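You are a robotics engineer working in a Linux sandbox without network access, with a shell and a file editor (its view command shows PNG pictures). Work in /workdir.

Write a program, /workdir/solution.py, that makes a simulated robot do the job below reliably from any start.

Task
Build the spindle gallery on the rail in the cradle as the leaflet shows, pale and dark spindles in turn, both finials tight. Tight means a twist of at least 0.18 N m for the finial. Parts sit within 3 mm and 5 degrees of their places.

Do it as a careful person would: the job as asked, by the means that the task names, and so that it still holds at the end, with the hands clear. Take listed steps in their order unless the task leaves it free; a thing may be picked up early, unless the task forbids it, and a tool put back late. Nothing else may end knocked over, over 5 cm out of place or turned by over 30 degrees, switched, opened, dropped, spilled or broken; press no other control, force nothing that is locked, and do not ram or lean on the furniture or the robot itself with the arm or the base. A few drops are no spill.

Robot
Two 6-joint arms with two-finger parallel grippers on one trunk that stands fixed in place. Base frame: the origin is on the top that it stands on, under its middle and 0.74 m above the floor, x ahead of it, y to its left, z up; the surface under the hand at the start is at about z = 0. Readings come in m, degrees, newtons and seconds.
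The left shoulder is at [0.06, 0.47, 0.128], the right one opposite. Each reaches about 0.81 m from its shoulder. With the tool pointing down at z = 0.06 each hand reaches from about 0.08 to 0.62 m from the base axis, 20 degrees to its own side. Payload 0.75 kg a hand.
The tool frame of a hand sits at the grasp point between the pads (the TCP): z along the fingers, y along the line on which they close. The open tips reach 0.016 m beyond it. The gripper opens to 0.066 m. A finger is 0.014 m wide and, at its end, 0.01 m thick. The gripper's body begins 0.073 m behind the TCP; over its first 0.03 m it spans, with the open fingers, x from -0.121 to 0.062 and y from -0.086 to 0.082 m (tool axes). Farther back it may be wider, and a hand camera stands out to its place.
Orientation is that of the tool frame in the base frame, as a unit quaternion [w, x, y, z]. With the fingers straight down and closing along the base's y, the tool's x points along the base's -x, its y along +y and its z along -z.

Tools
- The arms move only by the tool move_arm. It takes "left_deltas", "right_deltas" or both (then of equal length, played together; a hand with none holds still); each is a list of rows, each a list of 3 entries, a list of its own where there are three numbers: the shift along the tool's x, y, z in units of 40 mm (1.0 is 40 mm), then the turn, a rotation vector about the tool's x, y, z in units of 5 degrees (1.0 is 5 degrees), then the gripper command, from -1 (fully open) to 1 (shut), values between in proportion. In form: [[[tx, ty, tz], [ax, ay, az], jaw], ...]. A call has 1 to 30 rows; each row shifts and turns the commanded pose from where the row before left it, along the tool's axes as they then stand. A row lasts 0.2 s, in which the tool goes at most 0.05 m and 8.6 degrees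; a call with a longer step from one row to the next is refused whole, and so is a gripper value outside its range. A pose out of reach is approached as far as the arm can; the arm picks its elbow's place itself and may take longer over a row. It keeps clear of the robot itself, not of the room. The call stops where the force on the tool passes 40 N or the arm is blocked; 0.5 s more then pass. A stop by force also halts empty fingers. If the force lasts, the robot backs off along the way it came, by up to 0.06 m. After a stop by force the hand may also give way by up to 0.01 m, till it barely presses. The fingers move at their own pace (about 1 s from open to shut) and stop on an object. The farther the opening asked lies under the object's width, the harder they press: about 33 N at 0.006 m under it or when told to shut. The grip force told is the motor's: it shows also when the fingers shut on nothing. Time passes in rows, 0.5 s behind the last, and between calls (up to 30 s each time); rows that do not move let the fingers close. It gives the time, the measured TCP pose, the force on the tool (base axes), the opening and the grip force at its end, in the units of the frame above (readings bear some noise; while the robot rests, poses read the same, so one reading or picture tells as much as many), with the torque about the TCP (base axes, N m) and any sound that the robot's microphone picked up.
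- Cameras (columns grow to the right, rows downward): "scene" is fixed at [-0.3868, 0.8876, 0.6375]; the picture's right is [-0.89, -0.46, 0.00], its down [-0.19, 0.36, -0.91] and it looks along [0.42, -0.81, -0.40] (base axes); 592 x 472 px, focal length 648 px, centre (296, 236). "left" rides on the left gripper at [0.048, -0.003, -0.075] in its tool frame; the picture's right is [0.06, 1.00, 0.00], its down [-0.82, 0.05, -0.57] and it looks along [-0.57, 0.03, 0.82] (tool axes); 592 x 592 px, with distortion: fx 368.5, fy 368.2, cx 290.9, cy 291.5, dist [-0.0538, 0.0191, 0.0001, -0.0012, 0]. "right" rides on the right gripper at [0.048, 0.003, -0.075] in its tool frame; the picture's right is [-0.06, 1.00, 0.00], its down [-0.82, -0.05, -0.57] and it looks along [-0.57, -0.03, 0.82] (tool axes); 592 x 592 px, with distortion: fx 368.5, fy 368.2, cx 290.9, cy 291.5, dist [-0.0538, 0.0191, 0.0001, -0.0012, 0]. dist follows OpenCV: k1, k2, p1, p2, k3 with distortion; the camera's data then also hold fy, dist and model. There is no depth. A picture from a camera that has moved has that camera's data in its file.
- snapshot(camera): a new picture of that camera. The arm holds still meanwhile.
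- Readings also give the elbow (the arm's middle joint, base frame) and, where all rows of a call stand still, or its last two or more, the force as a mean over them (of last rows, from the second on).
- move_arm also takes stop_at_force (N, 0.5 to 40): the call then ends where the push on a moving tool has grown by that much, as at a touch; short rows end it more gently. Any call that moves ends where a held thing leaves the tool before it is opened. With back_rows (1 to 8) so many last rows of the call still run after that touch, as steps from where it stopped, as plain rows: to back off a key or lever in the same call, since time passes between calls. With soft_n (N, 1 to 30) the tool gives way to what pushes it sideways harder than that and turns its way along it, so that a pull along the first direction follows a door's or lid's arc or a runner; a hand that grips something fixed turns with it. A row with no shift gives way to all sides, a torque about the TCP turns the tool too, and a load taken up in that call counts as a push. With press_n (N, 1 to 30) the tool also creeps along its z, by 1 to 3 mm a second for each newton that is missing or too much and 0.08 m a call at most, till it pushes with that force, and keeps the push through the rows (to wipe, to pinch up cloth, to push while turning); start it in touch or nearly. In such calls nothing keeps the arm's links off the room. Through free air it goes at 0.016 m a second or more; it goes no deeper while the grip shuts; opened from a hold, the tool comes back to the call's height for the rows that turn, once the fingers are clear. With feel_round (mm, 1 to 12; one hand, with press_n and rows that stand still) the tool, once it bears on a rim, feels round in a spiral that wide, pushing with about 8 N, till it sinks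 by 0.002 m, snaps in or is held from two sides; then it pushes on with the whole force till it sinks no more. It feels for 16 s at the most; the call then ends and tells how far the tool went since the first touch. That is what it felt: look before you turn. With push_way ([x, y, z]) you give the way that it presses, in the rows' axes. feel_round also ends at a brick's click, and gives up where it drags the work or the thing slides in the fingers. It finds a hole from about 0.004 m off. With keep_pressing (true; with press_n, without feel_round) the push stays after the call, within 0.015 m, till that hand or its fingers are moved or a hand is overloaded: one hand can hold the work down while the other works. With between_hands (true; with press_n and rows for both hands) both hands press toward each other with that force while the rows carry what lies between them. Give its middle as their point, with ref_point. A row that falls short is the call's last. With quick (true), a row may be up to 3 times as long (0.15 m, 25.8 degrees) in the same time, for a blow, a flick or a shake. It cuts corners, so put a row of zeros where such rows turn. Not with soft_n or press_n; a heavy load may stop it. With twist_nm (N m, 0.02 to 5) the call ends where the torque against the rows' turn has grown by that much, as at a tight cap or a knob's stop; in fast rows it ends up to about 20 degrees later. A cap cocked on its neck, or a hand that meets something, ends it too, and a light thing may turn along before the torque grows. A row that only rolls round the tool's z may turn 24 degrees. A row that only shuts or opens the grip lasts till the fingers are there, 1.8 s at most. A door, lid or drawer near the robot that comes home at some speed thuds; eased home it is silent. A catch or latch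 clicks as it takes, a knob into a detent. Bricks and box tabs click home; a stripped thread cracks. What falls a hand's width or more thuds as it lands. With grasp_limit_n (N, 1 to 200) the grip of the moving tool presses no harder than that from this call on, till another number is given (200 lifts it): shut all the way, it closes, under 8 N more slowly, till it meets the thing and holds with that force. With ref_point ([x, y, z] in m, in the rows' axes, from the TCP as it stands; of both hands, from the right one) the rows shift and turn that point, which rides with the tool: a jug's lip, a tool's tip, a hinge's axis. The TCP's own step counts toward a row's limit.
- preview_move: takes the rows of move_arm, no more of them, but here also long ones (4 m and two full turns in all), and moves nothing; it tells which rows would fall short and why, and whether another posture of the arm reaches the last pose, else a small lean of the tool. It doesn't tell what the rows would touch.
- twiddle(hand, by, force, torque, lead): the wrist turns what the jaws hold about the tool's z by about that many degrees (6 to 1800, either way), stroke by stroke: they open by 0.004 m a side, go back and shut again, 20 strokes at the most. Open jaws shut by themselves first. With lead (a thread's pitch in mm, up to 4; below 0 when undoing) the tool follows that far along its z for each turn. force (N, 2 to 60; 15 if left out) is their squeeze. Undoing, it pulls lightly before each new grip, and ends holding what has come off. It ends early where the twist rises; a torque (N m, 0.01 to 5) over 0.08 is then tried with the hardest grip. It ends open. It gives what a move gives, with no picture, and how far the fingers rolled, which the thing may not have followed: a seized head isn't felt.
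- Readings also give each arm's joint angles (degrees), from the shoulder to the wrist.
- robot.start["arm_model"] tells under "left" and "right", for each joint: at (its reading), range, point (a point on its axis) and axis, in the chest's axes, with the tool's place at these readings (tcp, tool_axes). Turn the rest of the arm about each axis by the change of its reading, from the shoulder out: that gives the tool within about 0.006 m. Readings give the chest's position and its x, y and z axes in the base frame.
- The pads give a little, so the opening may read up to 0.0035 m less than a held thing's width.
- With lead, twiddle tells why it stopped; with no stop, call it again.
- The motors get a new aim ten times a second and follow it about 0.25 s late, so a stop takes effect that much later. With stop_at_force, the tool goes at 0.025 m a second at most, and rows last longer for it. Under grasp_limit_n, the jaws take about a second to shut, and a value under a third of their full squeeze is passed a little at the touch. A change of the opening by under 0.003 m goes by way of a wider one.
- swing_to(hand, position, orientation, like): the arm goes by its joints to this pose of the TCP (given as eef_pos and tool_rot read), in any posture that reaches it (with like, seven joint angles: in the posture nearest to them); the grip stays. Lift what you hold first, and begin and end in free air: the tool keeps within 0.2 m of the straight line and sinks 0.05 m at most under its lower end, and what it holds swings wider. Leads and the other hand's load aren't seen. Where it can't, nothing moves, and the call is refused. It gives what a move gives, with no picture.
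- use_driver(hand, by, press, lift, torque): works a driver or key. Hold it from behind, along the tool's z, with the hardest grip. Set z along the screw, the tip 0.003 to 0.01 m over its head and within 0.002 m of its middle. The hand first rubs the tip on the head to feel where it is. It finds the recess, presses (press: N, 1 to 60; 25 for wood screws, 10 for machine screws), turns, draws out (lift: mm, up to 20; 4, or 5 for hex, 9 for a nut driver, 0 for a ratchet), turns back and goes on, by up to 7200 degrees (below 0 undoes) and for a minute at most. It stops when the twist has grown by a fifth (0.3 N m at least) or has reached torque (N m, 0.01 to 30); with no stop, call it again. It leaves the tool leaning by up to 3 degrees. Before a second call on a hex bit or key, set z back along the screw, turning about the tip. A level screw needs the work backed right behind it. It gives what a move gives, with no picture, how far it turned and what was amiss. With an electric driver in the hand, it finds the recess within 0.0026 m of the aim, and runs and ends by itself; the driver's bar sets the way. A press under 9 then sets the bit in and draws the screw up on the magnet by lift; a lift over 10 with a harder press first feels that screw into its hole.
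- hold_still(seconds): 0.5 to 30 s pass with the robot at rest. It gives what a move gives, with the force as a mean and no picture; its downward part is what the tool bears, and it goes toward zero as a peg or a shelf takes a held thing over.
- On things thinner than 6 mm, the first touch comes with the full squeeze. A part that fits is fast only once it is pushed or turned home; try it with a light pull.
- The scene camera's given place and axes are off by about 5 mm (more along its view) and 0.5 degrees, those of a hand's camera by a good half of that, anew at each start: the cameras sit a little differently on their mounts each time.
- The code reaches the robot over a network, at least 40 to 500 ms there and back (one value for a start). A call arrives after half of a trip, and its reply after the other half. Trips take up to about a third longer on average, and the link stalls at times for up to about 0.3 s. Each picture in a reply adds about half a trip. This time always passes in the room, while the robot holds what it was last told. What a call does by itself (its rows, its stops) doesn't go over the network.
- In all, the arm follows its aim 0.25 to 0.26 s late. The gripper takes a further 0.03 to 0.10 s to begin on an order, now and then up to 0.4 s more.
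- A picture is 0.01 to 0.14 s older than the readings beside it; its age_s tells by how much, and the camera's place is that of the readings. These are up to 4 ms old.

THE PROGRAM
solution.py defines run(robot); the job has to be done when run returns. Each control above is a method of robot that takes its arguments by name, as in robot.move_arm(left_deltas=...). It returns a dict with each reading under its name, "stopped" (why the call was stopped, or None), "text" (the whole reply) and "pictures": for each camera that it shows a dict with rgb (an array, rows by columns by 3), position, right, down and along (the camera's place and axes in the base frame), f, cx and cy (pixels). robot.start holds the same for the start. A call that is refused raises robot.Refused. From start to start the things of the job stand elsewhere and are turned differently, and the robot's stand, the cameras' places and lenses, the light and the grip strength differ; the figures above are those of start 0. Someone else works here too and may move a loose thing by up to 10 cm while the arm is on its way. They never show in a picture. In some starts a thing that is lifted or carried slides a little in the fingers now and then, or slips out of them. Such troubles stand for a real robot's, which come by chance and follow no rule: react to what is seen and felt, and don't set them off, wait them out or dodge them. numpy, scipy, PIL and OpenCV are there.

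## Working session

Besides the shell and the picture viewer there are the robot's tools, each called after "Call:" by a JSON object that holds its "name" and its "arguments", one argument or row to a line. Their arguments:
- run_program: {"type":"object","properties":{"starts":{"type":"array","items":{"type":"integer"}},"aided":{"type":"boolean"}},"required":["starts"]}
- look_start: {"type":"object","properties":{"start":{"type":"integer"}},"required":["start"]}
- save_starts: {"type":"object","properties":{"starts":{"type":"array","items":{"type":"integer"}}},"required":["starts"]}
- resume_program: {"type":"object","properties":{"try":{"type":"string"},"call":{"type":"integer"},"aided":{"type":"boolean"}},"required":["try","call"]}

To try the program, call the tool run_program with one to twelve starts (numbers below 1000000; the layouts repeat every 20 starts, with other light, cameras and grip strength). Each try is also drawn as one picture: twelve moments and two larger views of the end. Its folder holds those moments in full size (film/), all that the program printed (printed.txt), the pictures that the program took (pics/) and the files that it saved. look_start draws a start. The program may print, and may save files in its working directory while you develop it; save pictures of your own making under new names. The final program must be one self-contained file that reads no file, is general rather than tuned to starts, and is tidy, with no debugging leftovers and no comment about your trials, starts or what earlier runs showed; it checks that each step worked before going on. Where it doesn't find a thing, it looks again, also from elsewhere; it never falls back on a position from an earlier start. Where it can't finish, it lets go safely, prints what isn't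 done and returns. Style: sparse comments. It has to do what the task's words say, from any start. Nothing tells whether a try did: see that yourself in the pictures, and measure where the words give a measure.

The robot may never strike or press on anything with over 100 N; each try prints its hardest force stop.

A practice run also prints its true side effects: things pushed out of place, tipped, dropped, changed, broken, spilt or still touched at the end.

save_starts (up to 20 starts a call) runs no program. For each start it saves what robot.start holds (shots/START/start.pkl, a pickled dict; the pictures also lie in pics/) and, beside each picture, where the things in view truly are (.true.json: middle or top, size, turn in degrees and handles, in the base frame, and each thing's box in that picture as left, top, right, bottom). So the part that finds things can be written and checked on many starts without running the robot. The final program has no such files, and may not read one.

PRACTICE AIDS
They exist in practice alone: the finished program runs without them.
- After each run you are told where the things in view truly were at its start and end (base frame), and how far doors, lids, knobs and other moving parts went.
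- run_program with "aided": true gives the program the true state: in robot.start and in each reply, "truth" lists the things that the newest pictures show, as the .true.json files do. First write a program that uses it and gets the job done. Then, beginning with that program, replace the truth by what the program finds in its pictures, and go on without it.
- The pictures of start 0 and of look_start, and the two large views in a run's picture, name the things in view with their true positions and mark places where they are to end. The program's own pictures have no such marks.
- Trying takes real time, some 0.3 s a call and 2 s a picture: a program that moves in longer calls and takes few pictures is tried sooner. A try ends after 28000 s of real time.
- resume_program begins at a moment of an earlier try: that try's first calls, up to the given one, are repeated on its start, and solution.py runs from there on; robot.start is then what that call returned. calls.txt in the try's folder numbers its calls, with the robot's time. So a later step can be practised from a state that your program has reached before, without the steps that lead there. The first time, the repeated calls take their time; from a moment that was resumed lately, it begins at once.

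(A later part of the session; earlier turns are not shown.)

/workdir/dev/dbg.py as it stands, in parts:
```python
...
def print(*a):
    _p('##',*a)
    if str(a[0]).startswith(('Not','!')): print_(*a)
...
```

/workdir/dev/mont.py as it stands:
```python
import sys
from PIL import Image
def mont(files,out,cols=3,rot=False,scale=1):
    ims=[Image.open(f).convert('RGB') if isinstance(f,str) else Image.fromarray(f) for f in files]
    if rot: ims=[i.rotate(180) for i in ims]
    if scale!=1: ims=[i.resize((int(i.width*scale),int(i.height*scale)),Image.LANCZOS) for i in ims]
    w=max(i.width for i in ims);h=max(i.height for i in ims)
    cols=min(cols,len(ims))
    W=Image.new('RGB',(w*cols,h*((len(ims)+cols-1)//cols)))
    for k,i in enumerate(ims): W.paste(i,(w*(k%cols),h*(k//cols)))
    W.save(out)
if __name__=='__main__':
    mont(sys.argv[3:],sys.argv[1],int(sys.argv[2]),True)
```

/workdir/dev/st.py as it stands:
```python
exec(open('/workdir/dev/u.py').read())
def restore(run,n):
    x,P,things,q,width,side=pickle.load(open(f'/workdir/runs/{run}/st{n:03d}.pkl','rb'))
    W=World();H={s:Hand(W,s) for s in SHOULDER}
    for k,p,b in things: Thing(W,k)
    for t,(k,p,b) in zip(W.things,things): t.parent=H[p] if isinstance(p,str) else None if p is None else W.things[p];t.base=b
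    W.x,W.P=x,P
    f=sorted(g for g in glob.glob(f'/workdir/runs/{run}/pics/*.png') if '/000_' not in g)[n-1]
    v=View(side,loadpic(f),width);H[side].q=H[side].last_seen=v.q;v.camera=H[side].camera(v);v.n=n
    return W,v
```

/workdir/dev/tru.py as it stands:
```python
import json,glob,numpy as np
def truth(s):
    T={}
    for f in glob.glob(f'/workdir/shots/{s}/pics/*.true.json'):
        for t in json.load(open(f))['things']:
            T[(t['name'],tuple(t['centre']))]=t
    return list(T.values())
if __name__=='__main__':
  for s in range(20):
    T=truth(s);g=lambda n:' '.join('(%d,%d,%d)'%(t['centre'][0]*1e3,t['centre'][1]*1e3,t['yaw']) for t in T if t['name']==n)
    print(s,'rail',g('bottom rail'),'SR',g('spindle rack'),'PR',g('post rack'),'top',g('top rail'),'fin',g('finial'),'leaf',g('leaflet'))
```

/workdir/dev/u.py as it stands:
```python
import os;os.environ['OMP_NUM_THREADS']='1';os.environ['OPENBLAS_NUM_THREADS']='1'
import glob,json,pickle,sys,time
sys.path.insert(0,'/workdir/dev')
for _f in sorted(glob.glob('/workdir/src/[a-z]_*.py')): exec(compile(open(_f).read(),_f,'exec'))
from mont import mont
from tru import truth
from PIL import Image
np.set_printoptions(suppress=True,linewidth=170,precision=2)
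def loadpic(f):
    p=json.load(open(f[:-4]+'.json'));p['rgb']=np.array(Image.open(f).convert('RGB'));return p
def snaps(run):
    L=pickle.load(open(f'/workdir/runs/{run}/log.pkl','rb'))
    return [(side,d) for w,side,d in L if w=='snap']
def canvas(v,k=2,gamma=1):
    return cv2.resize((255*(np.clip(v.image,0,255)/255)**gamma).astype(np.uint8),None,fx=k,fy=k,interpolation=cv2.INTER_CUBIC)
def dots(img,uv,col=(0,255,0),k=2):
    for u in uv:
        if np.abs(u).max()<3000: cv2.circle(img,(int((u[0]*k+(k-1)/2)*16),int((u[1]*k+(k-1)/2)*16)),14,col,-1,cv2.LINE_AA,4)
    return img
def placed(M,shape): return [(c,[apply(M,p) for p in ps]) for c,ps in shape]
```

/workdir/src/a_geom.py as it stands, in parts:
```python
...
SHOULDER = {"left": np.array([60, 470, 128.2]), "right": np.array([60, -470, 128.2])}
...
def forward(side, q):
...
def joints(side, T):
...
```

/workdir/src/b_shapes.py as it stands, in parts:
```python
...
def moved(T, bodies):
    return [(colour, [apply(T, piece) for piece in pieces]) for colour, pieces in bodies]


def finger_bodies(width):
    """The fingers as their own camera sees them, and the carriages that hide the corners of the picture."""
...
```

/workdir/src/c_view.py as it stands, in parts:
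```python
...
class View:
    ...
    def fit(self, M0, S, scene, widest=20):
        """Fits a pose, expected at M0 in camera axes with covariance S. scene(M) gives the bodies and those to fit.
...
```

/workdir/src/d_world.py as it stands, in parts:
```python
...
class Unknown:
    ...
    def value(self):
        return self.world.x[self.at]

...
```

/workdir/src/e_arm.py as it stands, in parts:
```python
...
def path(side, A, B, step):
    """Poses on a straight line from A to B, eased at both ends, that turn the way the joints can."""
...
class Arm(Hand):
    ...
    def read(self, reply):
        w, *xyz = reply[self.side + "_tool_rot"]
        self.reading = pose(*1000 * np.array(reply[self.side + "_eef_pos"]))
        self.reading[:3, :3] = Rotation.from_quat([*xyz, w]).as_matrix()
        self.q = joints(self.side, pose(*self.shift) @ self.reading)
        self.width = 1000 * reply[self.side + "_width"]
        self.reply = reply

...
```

```bash
cd /workdir; for s in 0 7; do echo == $s; awk '/## top rail/{f=1} f' runs/012_start$s/dbg.txt | grep  "held\|##\|stop\|fit.* rail  " | cut -c1-170 | sed 's/ sd \[[^]]*\]//' | head -32; done
```

```text
== 0
## top rail right 3.5 lean 0 yaws 77 89
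   fit 29 top rail  1.0 172 step [ 0.26 -1.08 -1.18 -0.01  0.03 -0.12]
   fit 30 top rail  1.0 229 step [ 0.52 -0.31  0.47 -0.06 -0.12 -0.08]
   fit 31 top rail  1.0 250 step [ 0.02 -0.09  0.09 -0.01 -0.03 -0.02]
   fit 32 top rail  1.0 264 step [-0.03 -0.26  0.13 -0.01 -0.03 -0.01]
   fit 33 top rail held 1.0 264 step [-0.09 -0.02 -0.13 -0.1   0.1  -0.03] local [  0.63  -0.02 -11.24  -0.17  -0.07   0.05]
   fit 34 top rail held 0.84 264 step [ 0.12 -0.04  0.08  0.04  0.02  0.03] local [  0.75  -0.05 -11.17  -0.13  -0.06   0.07]
   fit 34 rail  0.87 54 step [ 5.83 -0.2   2.72 -0.15 -0.93  0.02]
   fit 35 top rail held 0.85 264 step [ 0.04 -0.03 -0.03 -0.02 -0.    0.01] local [  0.79  -0.06 -11.2   -0.16  -0.06   0.07]
   fit 35 rail  0.92 52 step [ 0.34 -0.21  0.14 -0.05 -0.06  0.09]
##   hover [ 0.8  0.5 37.3  0.1 -0.1 -0. ]
   fit 36 top rail held 0.84 264 step [-0.01 -0.    0.04  0.01 -0.   -0.01] local [  0.78  -0.06 -11.17  -0.15  -0.06   0.07]
   fit 36 rail  0.91 53 step [ 0.07  0.18  0.08  0.01 -0.01 -0.02]
##   hover [ 0.4  0.  31.3 -0.1  0.   0.2]
   send r 29 {'stop_at_force': 14} -> [238.1 -89.5 112.8] F [-1.0, -2.5, -0.1] w 23.0 stopped in row 20 (right hand): the force on the tool changed by as much as was aske
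   fit 37 top rail held 0.39 262 step [ 0.1   0.14  0.25 -0.05  0.61 -0.12] local [  0.78  -0.06 -11.17  -0.15  -0.06   0.07]
## Not done: the top rail has moved in the fingers
== 7
## top rail left 2.8 lean 0 yaws -93 -90
   fit 32 top rail  1.0 168 step [ 3.14 -3.26 -6.54 -0.56  0.06 -0.3 ]
   fit 33 top rail  1.0 225 step [ 0.49 -0.93 -1.71 -0.13 -0.66  0.  ]
   fit 34 top rail  1.0 251 step [-0.74 -0.37 -0.25  0.03 -0.41 -0.04]
   fit 35 top rail  1.0 258 step [-0.24 -0.02 -0.09  0.04 -0.25 -0.01]
   fit 36 top rail  1.0 261 step [-0.77  0.42  0.13  0.06 -0.11 -0.04]
   fit 37 top rail held 1.0 260 step [ 0.26 -0.02  0.06  0.28  0.02  0.11] local [  0.33  -0.02 -14.8   -0.04   0.3    0.1 ]
   fit 38 top rail held 0.94 260 step [ 0.04  0.03  0.02  0.1   0.01 -0.01] local [  0.36   0.   -14.79   0.05   0.31   0.09]
   fit 38 rail  0.94 51 step [-1.25 -1.08  0.26 -0.21  0.18 -0.68]
   fit 39 top rail held 0.94 260 step [-0.06 -0.01  0.01 -0.08 -0.02 -0.  ] local [  0.3   -0.   -14.78  -0.02   0.29   0.09]
   fit 39 rail  0.94 53 step [-0.14  0.14  0.04 -0.03  0.02 -0.08]
##   hover [-0.5  0.6 36.3 -0.  -0.   0.2]
   fit 40 top rail held 0.9 260 step [-0.02  0.01  0.04  0.05  0.02 -0.01] local [  0.28   0.   -14.74   0.02   0.3    0.09]
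   fit 40 rail  0.97 119 step [-0.62 -0.06  0.38 -0.05  0.11 -0.03]
##   hover [-0.8 -0.3 28.8  0.2  0.4 -0.1]
   send l 27 {'stop_at_force': 14} -> [291.7  15.8 133.5] F [-3.1, 7.5, -2.7] w 23.0 stopped in row 11 (left hand): the force on the tool changed by as much as was asked;
   fit 41 top rail held 0.88 260 step [-0.02 -0.01 -0.1   0.03  0.14  0.  ] local [  0.27  -0.   -14.82   0.05   0.44   0.09]
   fit 41 rail  0.97 119 step [-0.41  0.18 -0.01  0.    0.08  0.03]
##   pushed [-0.4 -0.2 27.5 -0.4  0.1 -0. ]
   fit 42 top rail held 0.96 260 step [ 0.03  0.01  0.08 -0.04  0.05 -0.01] local [  0.3    0.   -14.75   0.02   0.48   0.08]
   fit 42 rail  0.98 50 step [-0.08 -0.25  0.03 -0.05  0.01  0.02]
   fit 43 top rail held 0.96 260 step [-0.02  0.01  0.04  0.01  0.02 -0.  ] local [  0.28   0.01 -14.71   0.02   0.5    0.08]
   fit 43 rail  0.94 53 step [-1.57 -0.37  0.43 -0.06  0.18 -0.01]
##   hover [-0.3  1.3 36.7  0.4 -0.2 -0.1]
   fit 44 top rail held 0.9 260 step [-0.04 -0.02 -0.11 -0.06 -0.07  0.02] local [  0.24  -0.01 -14.82  -0.04   0.43   0.09]
   fit 44 rail  0.98 115 step [-0.17  0.6  -0.29 -0.01 -0.   -0.03]
##   hover [ 0.1 -1.  28.7 -0.5 -0.1 -0.1]
   fit 45 top rail held 0.89 260 step [-0.02  0.    0.01  0.03  0.02 -0.  ] local [  0.22  -0.01 -14.8   -0.01   0.45   0.09]
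   fit 45 rail  0.97 118 step [-0.01 -0.43 -0.04 -0.04 -0.    0.01]
##   hover [-1.  -0.4 28.8 -0.2  0.3 -0.1]
   fit 46 top rail held 0.94 260 step [-0.03  0.01  0.07 -0.04  0.01 -0.  ] local [  0.19  -0.   -14.73  -0.05   0.47   0.09]
   fit 46 rail  0.94 54 step [-0.55 -0.08  0.04 -0.02  0.04 -0.01]
```

```bash
cd /workdir; python -c "
import sys;sys.path.insert(0,'dev')
from mont import mont
mont(['runs/012_start0/v036.jpg','runs/012_start0/v037.jpg','runs/012_start7/v040.jpg','runs/012_start7/v041.jpg','runs/012_start7/v036.jpg','runs/012_start7/v032.jpg'],'/tmp/m.jpg',3,False,0.55)"; grep "^##" runs/012_start7/dbg.txt | grep -A40 "top rail" | grep pushed;  grep "^##" runs/012_start8/dbg.txt | awk '/## top/{f=1} f' | cut -c4-110 | grep -v "^back\|^shut\|finial at" | awk '/^step/{printf "%s ",$(NF-7)=="T"?$(NF-6):$0; next} 1' | cut -c1-2500 | sed 's/step [0-9.]* \[[^]]*\] F \[[^]]*\]//g; s/ w [0-9.]* [0-9.]* q5 [^T]*//g'
```

```text
##   pushed [-0.4 -0.2 27.5 -0.4  0.1 -0. ]
##   pushed [-0.9  0.4 27.3  0.2  0.1 -0. ]
##   pushed [-0.9  0.8 28.3  0.   0.3  0.2]
##   pushed [-0.1 -0.8 27.7 -0.1  0.3 -0. ]
##   pushed [-0.9 -0.3 27.3  0.3  0.1 -0. ]
##   pushed [ 0.  -0.9 27.   0.2  0.   0.1]
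top rail right 2.7 lean 0 yaws 93 90
  hover [ 1.   0.8 36.4  0.2 -0.1  0.4]
  hover [-0.2 -0.2 32.5 -0.1  0.   0.1]
  pushed [ 0.3  1.3 -0.6  0.1  0.2 -0.1]
finial right 2.9 lean 0 yaws 73 90
  hover [ 0.8 -1.1 18.3  0.2 -0.4  0.1]
  hover [1.6 1.  8.9 0.  0.2 0.2]
  hover [-0.2 -0.3 11.   0.2 -0.3  0.2]
  pushed [ 0.1 -0.2  4.5 -0.1 -0.4  0.2]
start 212.3 [ 287.7 -169.4  132.1] F [-1.3, -2.3, -3.0] T 0.04
turn 216.0 [ 288.3 -169.   131.4] F [1.0, -0.8, 9.1] T 0.09
turn 229.7 [ 287.9 -170.3  133. ] F [2.9, 2.3, -0.1] T 0.03
turn 240.7 [ 287.8 -170.9  132.6] F [2.3, 1.7, -0.3] T 0.05
turn 253.5 [ 288.1 -170.9  133.2] F [2.5, 0.5, -0.3] T 0.02
turn 264.7 [ 288.  -171.3  132.7] F [3.1, 1.6, 1.4] T 0.02
turn 276.2 [ 288.  -171.2  132.9] F [2.5, 1.7, -0.3] T 0.03
turn 290.5 [ 289.6 -169.7  133.4] F [2.1, 4.0, 1.3] T 0.04
turn 303.5 [ 289.8 -170.1  131.9] F [0.2, -0.1, 0.0] T -0.06
 T 0.12T 0.12T 0.17T 0.19T 0.21T 0.19T 0.24T 0.29T 0.29T 0.29T 0.36T 0.34T 0.29T 0.21T 0.23T 0.16T 0.13T 0.18T 0.25T 0.34T 0.26T 0.23T 0.23
```

View /tmp/m.jpg

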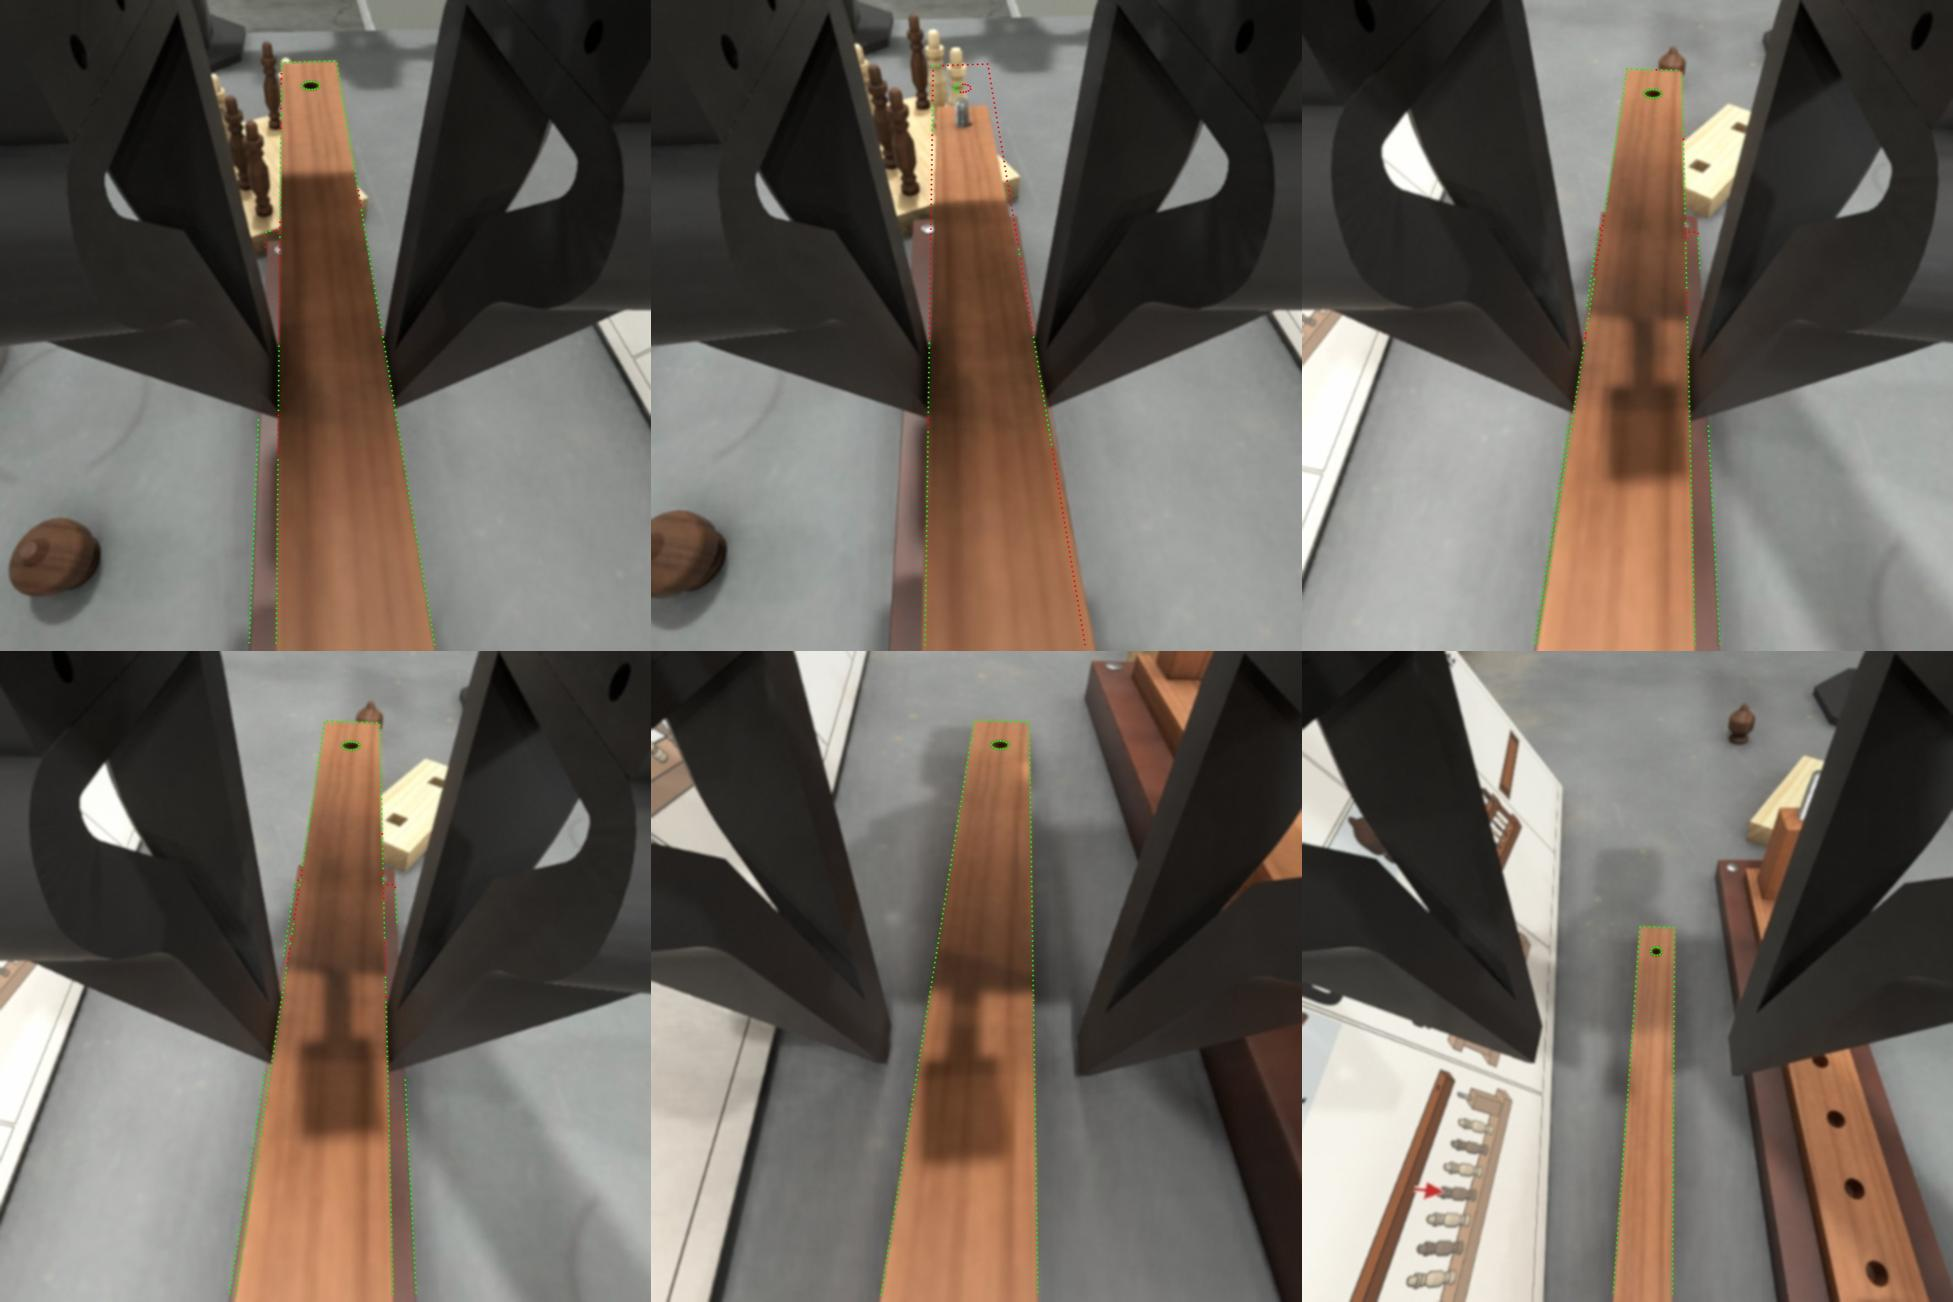

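```bash
cd /workdir; cat > /tmp/c.py <<'E'
exec(open('/workdir/dev/st.py').read())
for run in ('012_start7','012_start8','012_start0','012_start1'):
  for n in (1,2,5,6,7,9,30):
    W,v=restore(run,n);h=W.hands[v.side];r=[]
    if v.width>64:
      (colour, plates), carriages = finger_bodies(v.width)
      for plate in plates:
        x,S,share,c=v.fit(inv(h.mount),np.diag([2,2,4,.3,.3,.3])**2,lambda M: (moved(M, [(colour, [plate]), carriages]), [0]));r+=[round(share,2),c,x[:3].round(1)]
    print(run[4:],n,v.side[0],'eye',h.eye.value.round(1),*r)
  print(v.f,v.c)
E
python /tmp/c.py
```

```text
start7 1 r eye [0. 0. 0. 0. 0. 0.] 0.96 126 [-0.8  0.3 -4.2] 1.0 122 [-1.4  0.4 -2.7]
start7 2 r eye [-0.6 -2.7  2.   0.  -0.  -0.1] 1.0 126 [ 0.3 -0.1 -0.6] 1.0 122 [-0.  -0.   0.1]
start7 5 l eye [0. 0. 0. 0. 0. 0.] 1.0 125 [ 2.  -0.  -0.9] 0.99 128 [ 2.  -0.8 -0.9]
start7 6 l eye [ 0.6  0.7  3.2 -0.1 -0.1 -0.2] 1.0 126 [-0.1  0.1  0.4] 1.0 129 [ 0.  0. -0.]
start7 7 l eye [ 0.5  0.7  3.2 -0.1 -0.1 -0.2] 1.0 126 [-0.1  0.1  0.3] 1.0 128 [-0.1 -0.1  0.4]
start7 9 l eye [ 0.5  0.7  3.2 -0.1 -0.1 -0.2] 1.0 125 [-0.2  0.1  0.4] 1.0 129 [-0.  -0.   0.1]
start7 30 r eye [-0.6 -2.7  2.   0.1 -0.  -0.1]
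[368.5 368.2] [290.9 291.5]
start8 1 r eye [0. 0. 0. 0. 0. 0.] 0.89 141 [-0.1 -3.2  1.1] 1.0 121 [-0.  -3.1 -0.3]
start8 2 r eye [ 3.8 -0.3 -0.4 -0.2 -0.3  0.1] 0.96 136 [ 0.3 -0.1 -0.6] 1.0 120 [-0.1 -0.   0.1]
start8 5 l eye [0. 0. 0. 0. 0. 0.] 1.0 124 [-0.5 -0.9 -1.5] 0.96 125 [-0.1 -0.8 -2.2]
start8 6 l eye [ 0.8 -1.2  1.2  0.   0.1 -0.1] 1.0 125 [ 0.1 -0.1 -0.2] 1.0 125 [ 0.2  0.1 -0.5]
start8 7 l eye [ 0.8 -1.2  1.2  0.   0.1 -0.1] 1.0 125 [ 0.  -0.  -0.1] 1.0 125 [ 0.2  0.1 -0.4]
start8 9 l eye [ 0.8 -1.2  1.2  0.   0.1 -0.1] 1.0 125 [ 0.  -0.  -0.1] 1.0 125 [ 0.1  0.1 -0.3]
start8 30 r eye [ 4.  -0.4 -0.4 -0.2 -0.4  0.1]
[368.5 368.2] [290.9 291.5]
start0 1 r eye [0. 0. 0. 0. 0. 0.] 0.94 136 [ 0.3 -0.1  0.8] 1.0 123 [ 0.5 -0.6 -0.6]
start0 2 r eye [0.5 0.6 0.  0.1 0.  0.2] 0.95 136 [-0.1  0.5  0.6] 1.0 122 [ 0.2 -0.1 -0.7]
start0 5 l eye [0. 0. 0. 0. 0. 0.] 1.0 127 [-2.7 -3.8  0.4] 0.97 121 [-1.1 -3.9 -2.6]
start0 6 l eye [ 3.4 -2.3  0.1 -0.2  0.6  0.2] 1.0 127 [-0.3  0.2  0.6] 1.0 122 [-0.  -0.1  0.1]
start0 7 l eye [ 3.4 -2.4  0.2 -0.2  0.6  0.2] 1.0 127 [-0.3  0.2  0.5] 0.98 121 [-0.2 -0.2  0.4]
start0 9 l eye [ 3.4 -2.4  0.2 -0.2  0.6  0.2] 1.0 127 [-0.3  0.2  0.6] 0.99 122 [-0.1 -0.1  0.4]
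start0 30 r eye [ 0.7  0.4  0.6  0.1 -0.   0.3]
[368.5 368.2] [290.9 291.5]
start1 1 r eye [0. 0. 0. 0. 0. 0.] 0.93 129 [-0.   0.8  0.1] 0.96 129 [-0.8  0.5  1.7]
start1 2 r eye [-0.5 -0.3 -0.5 -0.3 -0.2 -0.1] 0.96 132 [-0.1  0.1  0.2] 0.97 129 [-0.3 -0.2  0.6]
start1 5 l eye [0. 0. 0. 0. 0. 0.] 0.98 128 [1.3 0.2 1.5] 0.92 134 [1.7 0.1 1.3]
start1 6 l eye [-0.3  1.7 -0.1 -0.2  0.1 -0.3] 0.98 129 [-0.1  0.1  0.3] 0.95 133 [ 0.1  0.1 -0.2]
start1 7 l eye [-0.4  1.7 -0.1 -0.2  0.1 -0.4] 0.98 128 [-0.2  0.1  0.3] 0.94 134 [ 0. -0.  0.]
start1 9 l eye [-0.4  1.6 -0.1 -0.2  0.1 -0.4] 0.97 130 [-0.1  0.1  0.2] 0.95 133 [-0.  -0.1  0.1]
start1 30 r eye [-0.5 -0.4 -0.5 -0.3 -0.2 -0.1]
[368.5 368.2] [290.9 291.5]
```

```bash
cd /workdir; cat > dev/mv.py <<'E'
exec(open('/workdir/dev/u.py').read())
def load(pat):
    D=[];seg=0
    for f in sorted(glob.glob(pat)):
        L=[eval(l) for l in open(f)];true={};sid={}
        for i,l in enumerate(L):
            if l[0]=='look': continue
            side,c0,q0,cs,n,q,ok,o,slack=l
            if side not in true or norm(np.array(c0)-true[side][1])>6 or np.allclose(c0,q0,atol=2e-3):
                seg+=1;sid[side]=seg;true[side]=[forward(side,c0),None]
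            T=true[side][0]@inv(forward(side,c0))@forward(side,cs[-1]);true[side]=[T,np.array(cs[-1])]
            seen=i+1<len(L) and L[i+1][0]=='look'
            if seen: q=L[i+1][2]
            if not ok: del true[side];continue
            D.append(dict(run=f.split('/')[-2],seg=sid[side],side=side,c=joints(side,T),cb=np.array(cs[-1]),q=np.array(q),q0=np.array(q0),n=n,slack=np.array(slack),seen=seen,grip=np.allclose(c0,cs[-1],atol=2e-3),o=o))
    return D
if __name__=='__main__':
    D=load(sys.argv[1])
    for d in D[int(sys.argv[2]):int(sys.argv[3])]:
        T=forward(d['side'],d['q']);r=norm(T[:2,3]-SHOULDER[d['side']][:2])
        print(d['seg'],d['side'][0],'G' if d['grip'] else d['n'],round(r),'dq',(d['q']-d['q0'])[:5].round(1),'sl',d['slack'][:3],'c-q',(d['c']-d['q']).round(2))
E
python dev/mv.py 'runs/012_start7/moves.txt' 0 62
```

```text
1 l 2 285 dq [-0.   0.3 -8.  -0.   7.4] sl [ 0.  1. -1.] c-q [ 0.    0.85 -1.17  0.1   0.31  0.03]
2 r 2 463 dq [-0.  -8.7  8.8  0.1 -1.6] sl [ 0. -1.  1.] c-q [ 0.05 -0.57 -1.55 -0.09  1.35 -0.01]
1 l 4 240 dq [17.4 -8.8  7.2 -0.   0.7] sl [ 1. -1.  1.] c-q [ 0.28 -0.48  0.3   0.17 -0.01  0.2 ]
2 r 12 225 dq [ 22.5 -50.6  61.9  -0.2 -10.2] sl [ 1. -1.  1.] c-q [-0.63 -0.59  0.2   0.52  0.71 -0.51]
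2 r 11 248 dq [-53.5   4.2  -3.8   0.3  -0.6] sl [-1.    0.05  1.  ] c-q [ 0.8   0.26  0.57 -0.77 -0.37  0.43]
2 r 7 376 dq [ 23.3  24.4 -26.1  -0.5   1.4] sl [ 1. -1.  1.] c-q [ 0.36 -0.1  -0.23 -0.12 -0.3   0.51]
2 r 5 350 dq [16.9 -5.1  7.1  0.6 -1.5] sl [ 1. -1.  1.] c-q [-0.14 -0.88  0.51  0.24 -0.49  0.05]
2 r 14 239 dq [-71.3 -21.7  23.7  -0.6  -2.4] sl [-1. -1.  1.] c-q [ 1.26 -0.37 -0.24 -1.09 -0.18  0.83]
1 l 16 221 dq [-84.7  -2.8   1.4   0.3   2.2] sl [-1.  1. -1.] c-q [ 1.18  0.51 -0.97 -0.85 -0.26  0.81]
1 l 11 249 dq [53.5  5.2 -4.3 -0.7 -0.9] sl [ 1.  1. -1.] c-q [ 0.36  0.44 -0.53 -0.15 -0.22  0.21]
1 l 7 379 dq [-23.6  24.9 -26.8   0.3   1.6] sl [-1.  1. -1.] c-q [ 0.56  0.61 -1.36 -0.1   0.73  0.45]
1 l 5 350 dq [-16.3  -6.4   7.1   0.5  -1.5] sl [-1. -1.  1.] c-q [ 0.27 -1.49  0.18 -0.62  0.28  0.08]
1 l 10 218 dq [ 35.3 -25.   34.9   2.   -7.7] sl [ 1. -1.  1.] c-q [ 0.31 -0.38  0.04 -0.12  0.11  0.39]
1 l 4 230 dq [13.   2.7 -2.1 -0.1  0. ] sl [ 1.  1. -1.] c-q [ 0.44  0.86 -1.03 -0.17  0.15  0.16]
1 l 6 230 dq [23.6  0.7 -8.7 -0.1  7.4] sl [ 1.  1. -1.] c-q [-0.07  0.56 -0.83  0.13  0.18 -0.1 ]
2 r 22 312 dq [ 72.7  21.8  14.  -31.6 -20.6] sl [-1.  1.  1.] c-q [-0.22  1.03  0.59  0.01 -0.53  0.08]
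2 r G 312 dq [-0.1  0.2  0.3 -0.  -0.5] sl [-1.  1.  1.] c-q [-0.12  0.87  0.24  0.04 -0.06  0.12]
2 r 4 314 dq [-0.5  4.   4.2 -1.5 -7.2] sl [-1.  1.  1.] c-q [-0.13  0.98  0.66 -0.06 -0.35  0.3 ]
2 r 2 311 dq [-0.2  2.5  1.9 -0.5 -3. ] sl [-1.  1.  1.] c-q [-0.03  1.28  0.16 -0.03 -0.21  0.02]
2 r 1 311 dq [ 0.5  1.5  0.6 -0.3 -1.8] sl [1. 1. 1.] c-q [ 0.11  1.17  0.35 -0.39 -0.34  0.04]
2 r 1 311 dq [ 0.   0.2  0.1 -0.3 -0.1] sl [-0.49  1.    0.99] c-q [-0.2   1.1   0.18 -0.35 -0.23  0.01]
2 r 1 312 dq [-0.   0.  -0.1 -0.4  0. ] sl [-1.  -1.   0.4] c-q [-0.34 -0.85  0.03 -0.13  0.22 -0.03]
2 r G 312 dq [ 0.  -0.1  0.1 -0.   0. ] sl [-1.  -1.   0.4] c-q [-0.34 -0.77 -0.05 -0.09  0.18 -0.62]
2 r 3 313 dq [-0.  -1.8 -1.2  0.6  2.4] sl [-1. -1. -1.] c-q [-0.31 -0.93 -0.52  0.18  0.4  -0.41]
2 r 3 314 dq [ 0.1 -3.4 -3.3  1.1  5.7] sl [-1. -1. -1.] c-q [-0.35 -1.17 -0.23  0.22  0.18 -0.61]
2 r 28 645 dq [ -9.1  38.5 -60.7  53.  -24.3] sl [-0.92  1.    1.  ] c-q [ 0.04  0.7   0.44  0.36 -0.47 -0.23]
2 r 2 644 dq [ 0.1  0.6  1.9  1.2 -1.9] sl [1. 1. 1.] c-q [ 0.34  0.62  0.52 -0.04 -0.62  0.04]
2 r 1 644 dq [ 0.1  0.1  0.8 -0.  -1.2] sl [1. 1. 1.] c-q [ 0.31  0.71  0.27 -0.15 -0.19  0.14]
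2 r 19 645 dq [-0.   1.   1.9  1.2 -2.8] sl [0.8 1.  1. ] c-q [ 0.26  0.92  0.58 -0.01 -0.5   0.19]
2 r G 645 dq [-0.   0.   0.1  0.5 -0.3] sl [0.8 1.  1. ] c-q [ 0.28  0.89  0.45 -0.47 -0.25  0.6 ]
2 r 4 645 dq [ 0.2 -2.6 -5.6 -2.8  7.4] sl [ 0.8 -1.  -1. ] c-q [ 0.08 -2.05 -0.45  0.37  0.19 -0.31]
2 r 14 248 dq [-13.2 -58.3  70.6 -18.1  19.5] sl [-1. -1.  1.] c-q [ 0.1  -0.6   0.27 -0.57  0.61  0.57]
2 r G 247 dq [ 0.1 -0.1 -0.1 -0.3  0.3] sl [-1. -1.  1.] c-q [-0.01 -0.54  0.32 -0.31  0.35  0.5 ]
2 r 4 244 dq [-0.6  2.8  6.1 -0.  -8.9] sl [-1.  1.  1.] c-q [ 0.34  1.1   0.2  -0.48 -0.37  0.46]
2 r 2 245 dq [ 0.1  2.2  2.6 -0.1 -5.4] sl [1. 1. 1.] c-q [ 0.71  1.41  0.11 -0.36 -0.32  0.94]
2 r 2 245 dq [ 0.3  1.7  1.3  0.4 -2.8] sl [1. 1. 1.] c-q [ 0.49  1.36  0.03 -0.45 -0.3   0.82]
2 r 1 246 dq [-0.4  0.3 -0.2 -0.2 -0.1] sl [-1.  1. -1.] c-q [ 0.44  1.18 -0.73 -0.73 -0.14  0.8 ]
2 r G 247 dq [-0.   0.  -0.  -0.3 -0.1] sl [-1.  1. -1.] c-q [ 0.49  1.17 -0.72 -0.44 -0.    0.68]
2 r 3 246 dq [ 0.  -2.2 -1.6 -0.3  3.6] sl [-1. -1. -1.] c-q [ 0.34 -0.13 -0.82 -0.34  0.29  0.64]
2 r 3 247 dq [ 0.  -3.3 -4.4  0.   7.6] sl [-1. -1. -1.] c-q [ 0.36 -0.3  -0.7  -0.35  0.33  0.15]
2 r 8 419 dq [  5.9  31.7 -36.4   0.8   5.3] sl [1. 1. 1.] c-q [ 0.3   0.9  -0.29  0.06  0.07 -0.08]
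2 r 2 422 dq [-0.3  0.7  0.8  0.2 -2.3] sl [-1.  1.  1.] c-q [-0.16  0.8   0.43  0.05 -0.51 -0.03]
2 r 1 420 dq [-0.2  0.1  1.   0.  -1.1] sl [-1.  1.  1.] c-q [-0.15  0.86  0.27  0.15 -0.42 -0.03]
2 r 20 420 dq [-0.1  1.2  2.3  0.2 -3.8] sl [-1.  1.  1.] c-q [-0.08  1.3   0.17  0.05 -0.5  -0.15]
2 r G 420 dq [ 0.  -0.1  0.  -0.3 -0.1] sl [-1.  1.  1.] c-q [-0.11  1.35  0.14  0.33 -0.37 -0.29]
2 r 4 420 dq [-0.2 -3.3 -5.1  0.3  8.4] sl [-0.99 -1.   -1.  ] c-q [ 0.06 -1.36 -0.76 -0.19  0.33  0.3 ]
2 r 17 237 dq [-56.4 -36.    8.6  -0.6  28.2] sl [-1. -1.  1.] c-q [ 1.07 -0.9  -0.14 -1.13  0.53  1.17]
1 l 17 526 dq [-53.   60.5 -53.6   0.2  -6.9] sl [-1.  1. -1.] c-q [ 0.03 -0.49  0.33 -0.51 -0.67 -0.15]
1 l G 527 dq [-0.  -0.1  0.2 -0.1 -0.5] sl [-1.  1. -1.] c-q [ 0.03 -0.39  0.16 -0.46 -0.12 -0.13]
1 l 8 524 dq [ -0.4   1.6  14.9  -0.7 -15.6] sl [-1.  1.  1.] c-q [ 0.04  0.15  0.76 -0.45 -0.56  0.16]
1 l 3 526 dq [ 0.2  2.   1.7 -0.2 -3.5] sl [1. 1. 1.] c-q [ 0.37 -0.74  2.13 -0.65 -1.38  0.36]
1 l 1 523 dq [ 0.2 -0.6  2.7 -0.6 -3. ] sl [ 1. -1.  1.] c-q [ 0.31 -2.93  1.9  -0.38 -1.17  0.2 ]
1 l 1 521 dq [ 0.1 -0.7  1.6  0.1 -1.1] sl [ 1. -1.  1.] c-q [ 0.29 -2.42  1.06 -0.26 -0.64  0.09]
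1 l G 521 dq [-0.  -0.1  0.1  0.1 -0.1] sl [ 1. -1.  1.] c-q [ 0.3  -2.35  0.95 -0.33 -0.53  0.14]
1 l 3 518 dq [ 0.  -1.1 -0.8  0.2  2.5] sl [ 1. -1. -1.] c-q [ 0.33 -2.64  0.16 -0.47 -0.5   0.18]
1 l 3 516 dq [ 0.  -2.3 -2.5 -0.   4.8] sl [ 1. -1. -1.] c-q [ 0.35 -2.28 -0.53 -0.37  0.15  0.12]
1 l 8 502 dq [-9.9 -6.  -5.9 -0.6 11.3] sl [-1. -1.  1.] c-q [-0.   -2.35  0.69 -0.4  -0.3  -0.01]
1 l 2 500 dq [-0.1 -0.1  2.6  0.5 -2.1] sl [-1.   -0.52  1.  ] c-q [-0.02 -1.7   0.56 -0.34 -0.41  0.41]
1 l 1 500 dq [-0.3  0.2  1.   0.3 -1.1] sl [-1.    0.95  1.  ] c-q [ 0.12  0.12  0.2  -0.65 -0.12  0.42]
3 l 3 503 dq [-0.1 -0.1 -4.7  0.2  4.2] sl [-1. -1. -1.] c-q [-0.19 -2.85  1.87  0.23 -1.9  -0.3 ]
3 l 3 502 dq [-0.  -0.4  3.7  0.3 -3.5] sl [-1. -1.  1.] c-q [-0.22 -2.51  2.25  0.01 -1.91 -0.39]
3 l 1 501 dq [-0.1  0.4  0.9 -0.6 -0.8] sl [-1.  1.  1.] c-q [-0.15 -0.04  1.73  0.06 -1.71 -0.37]
```

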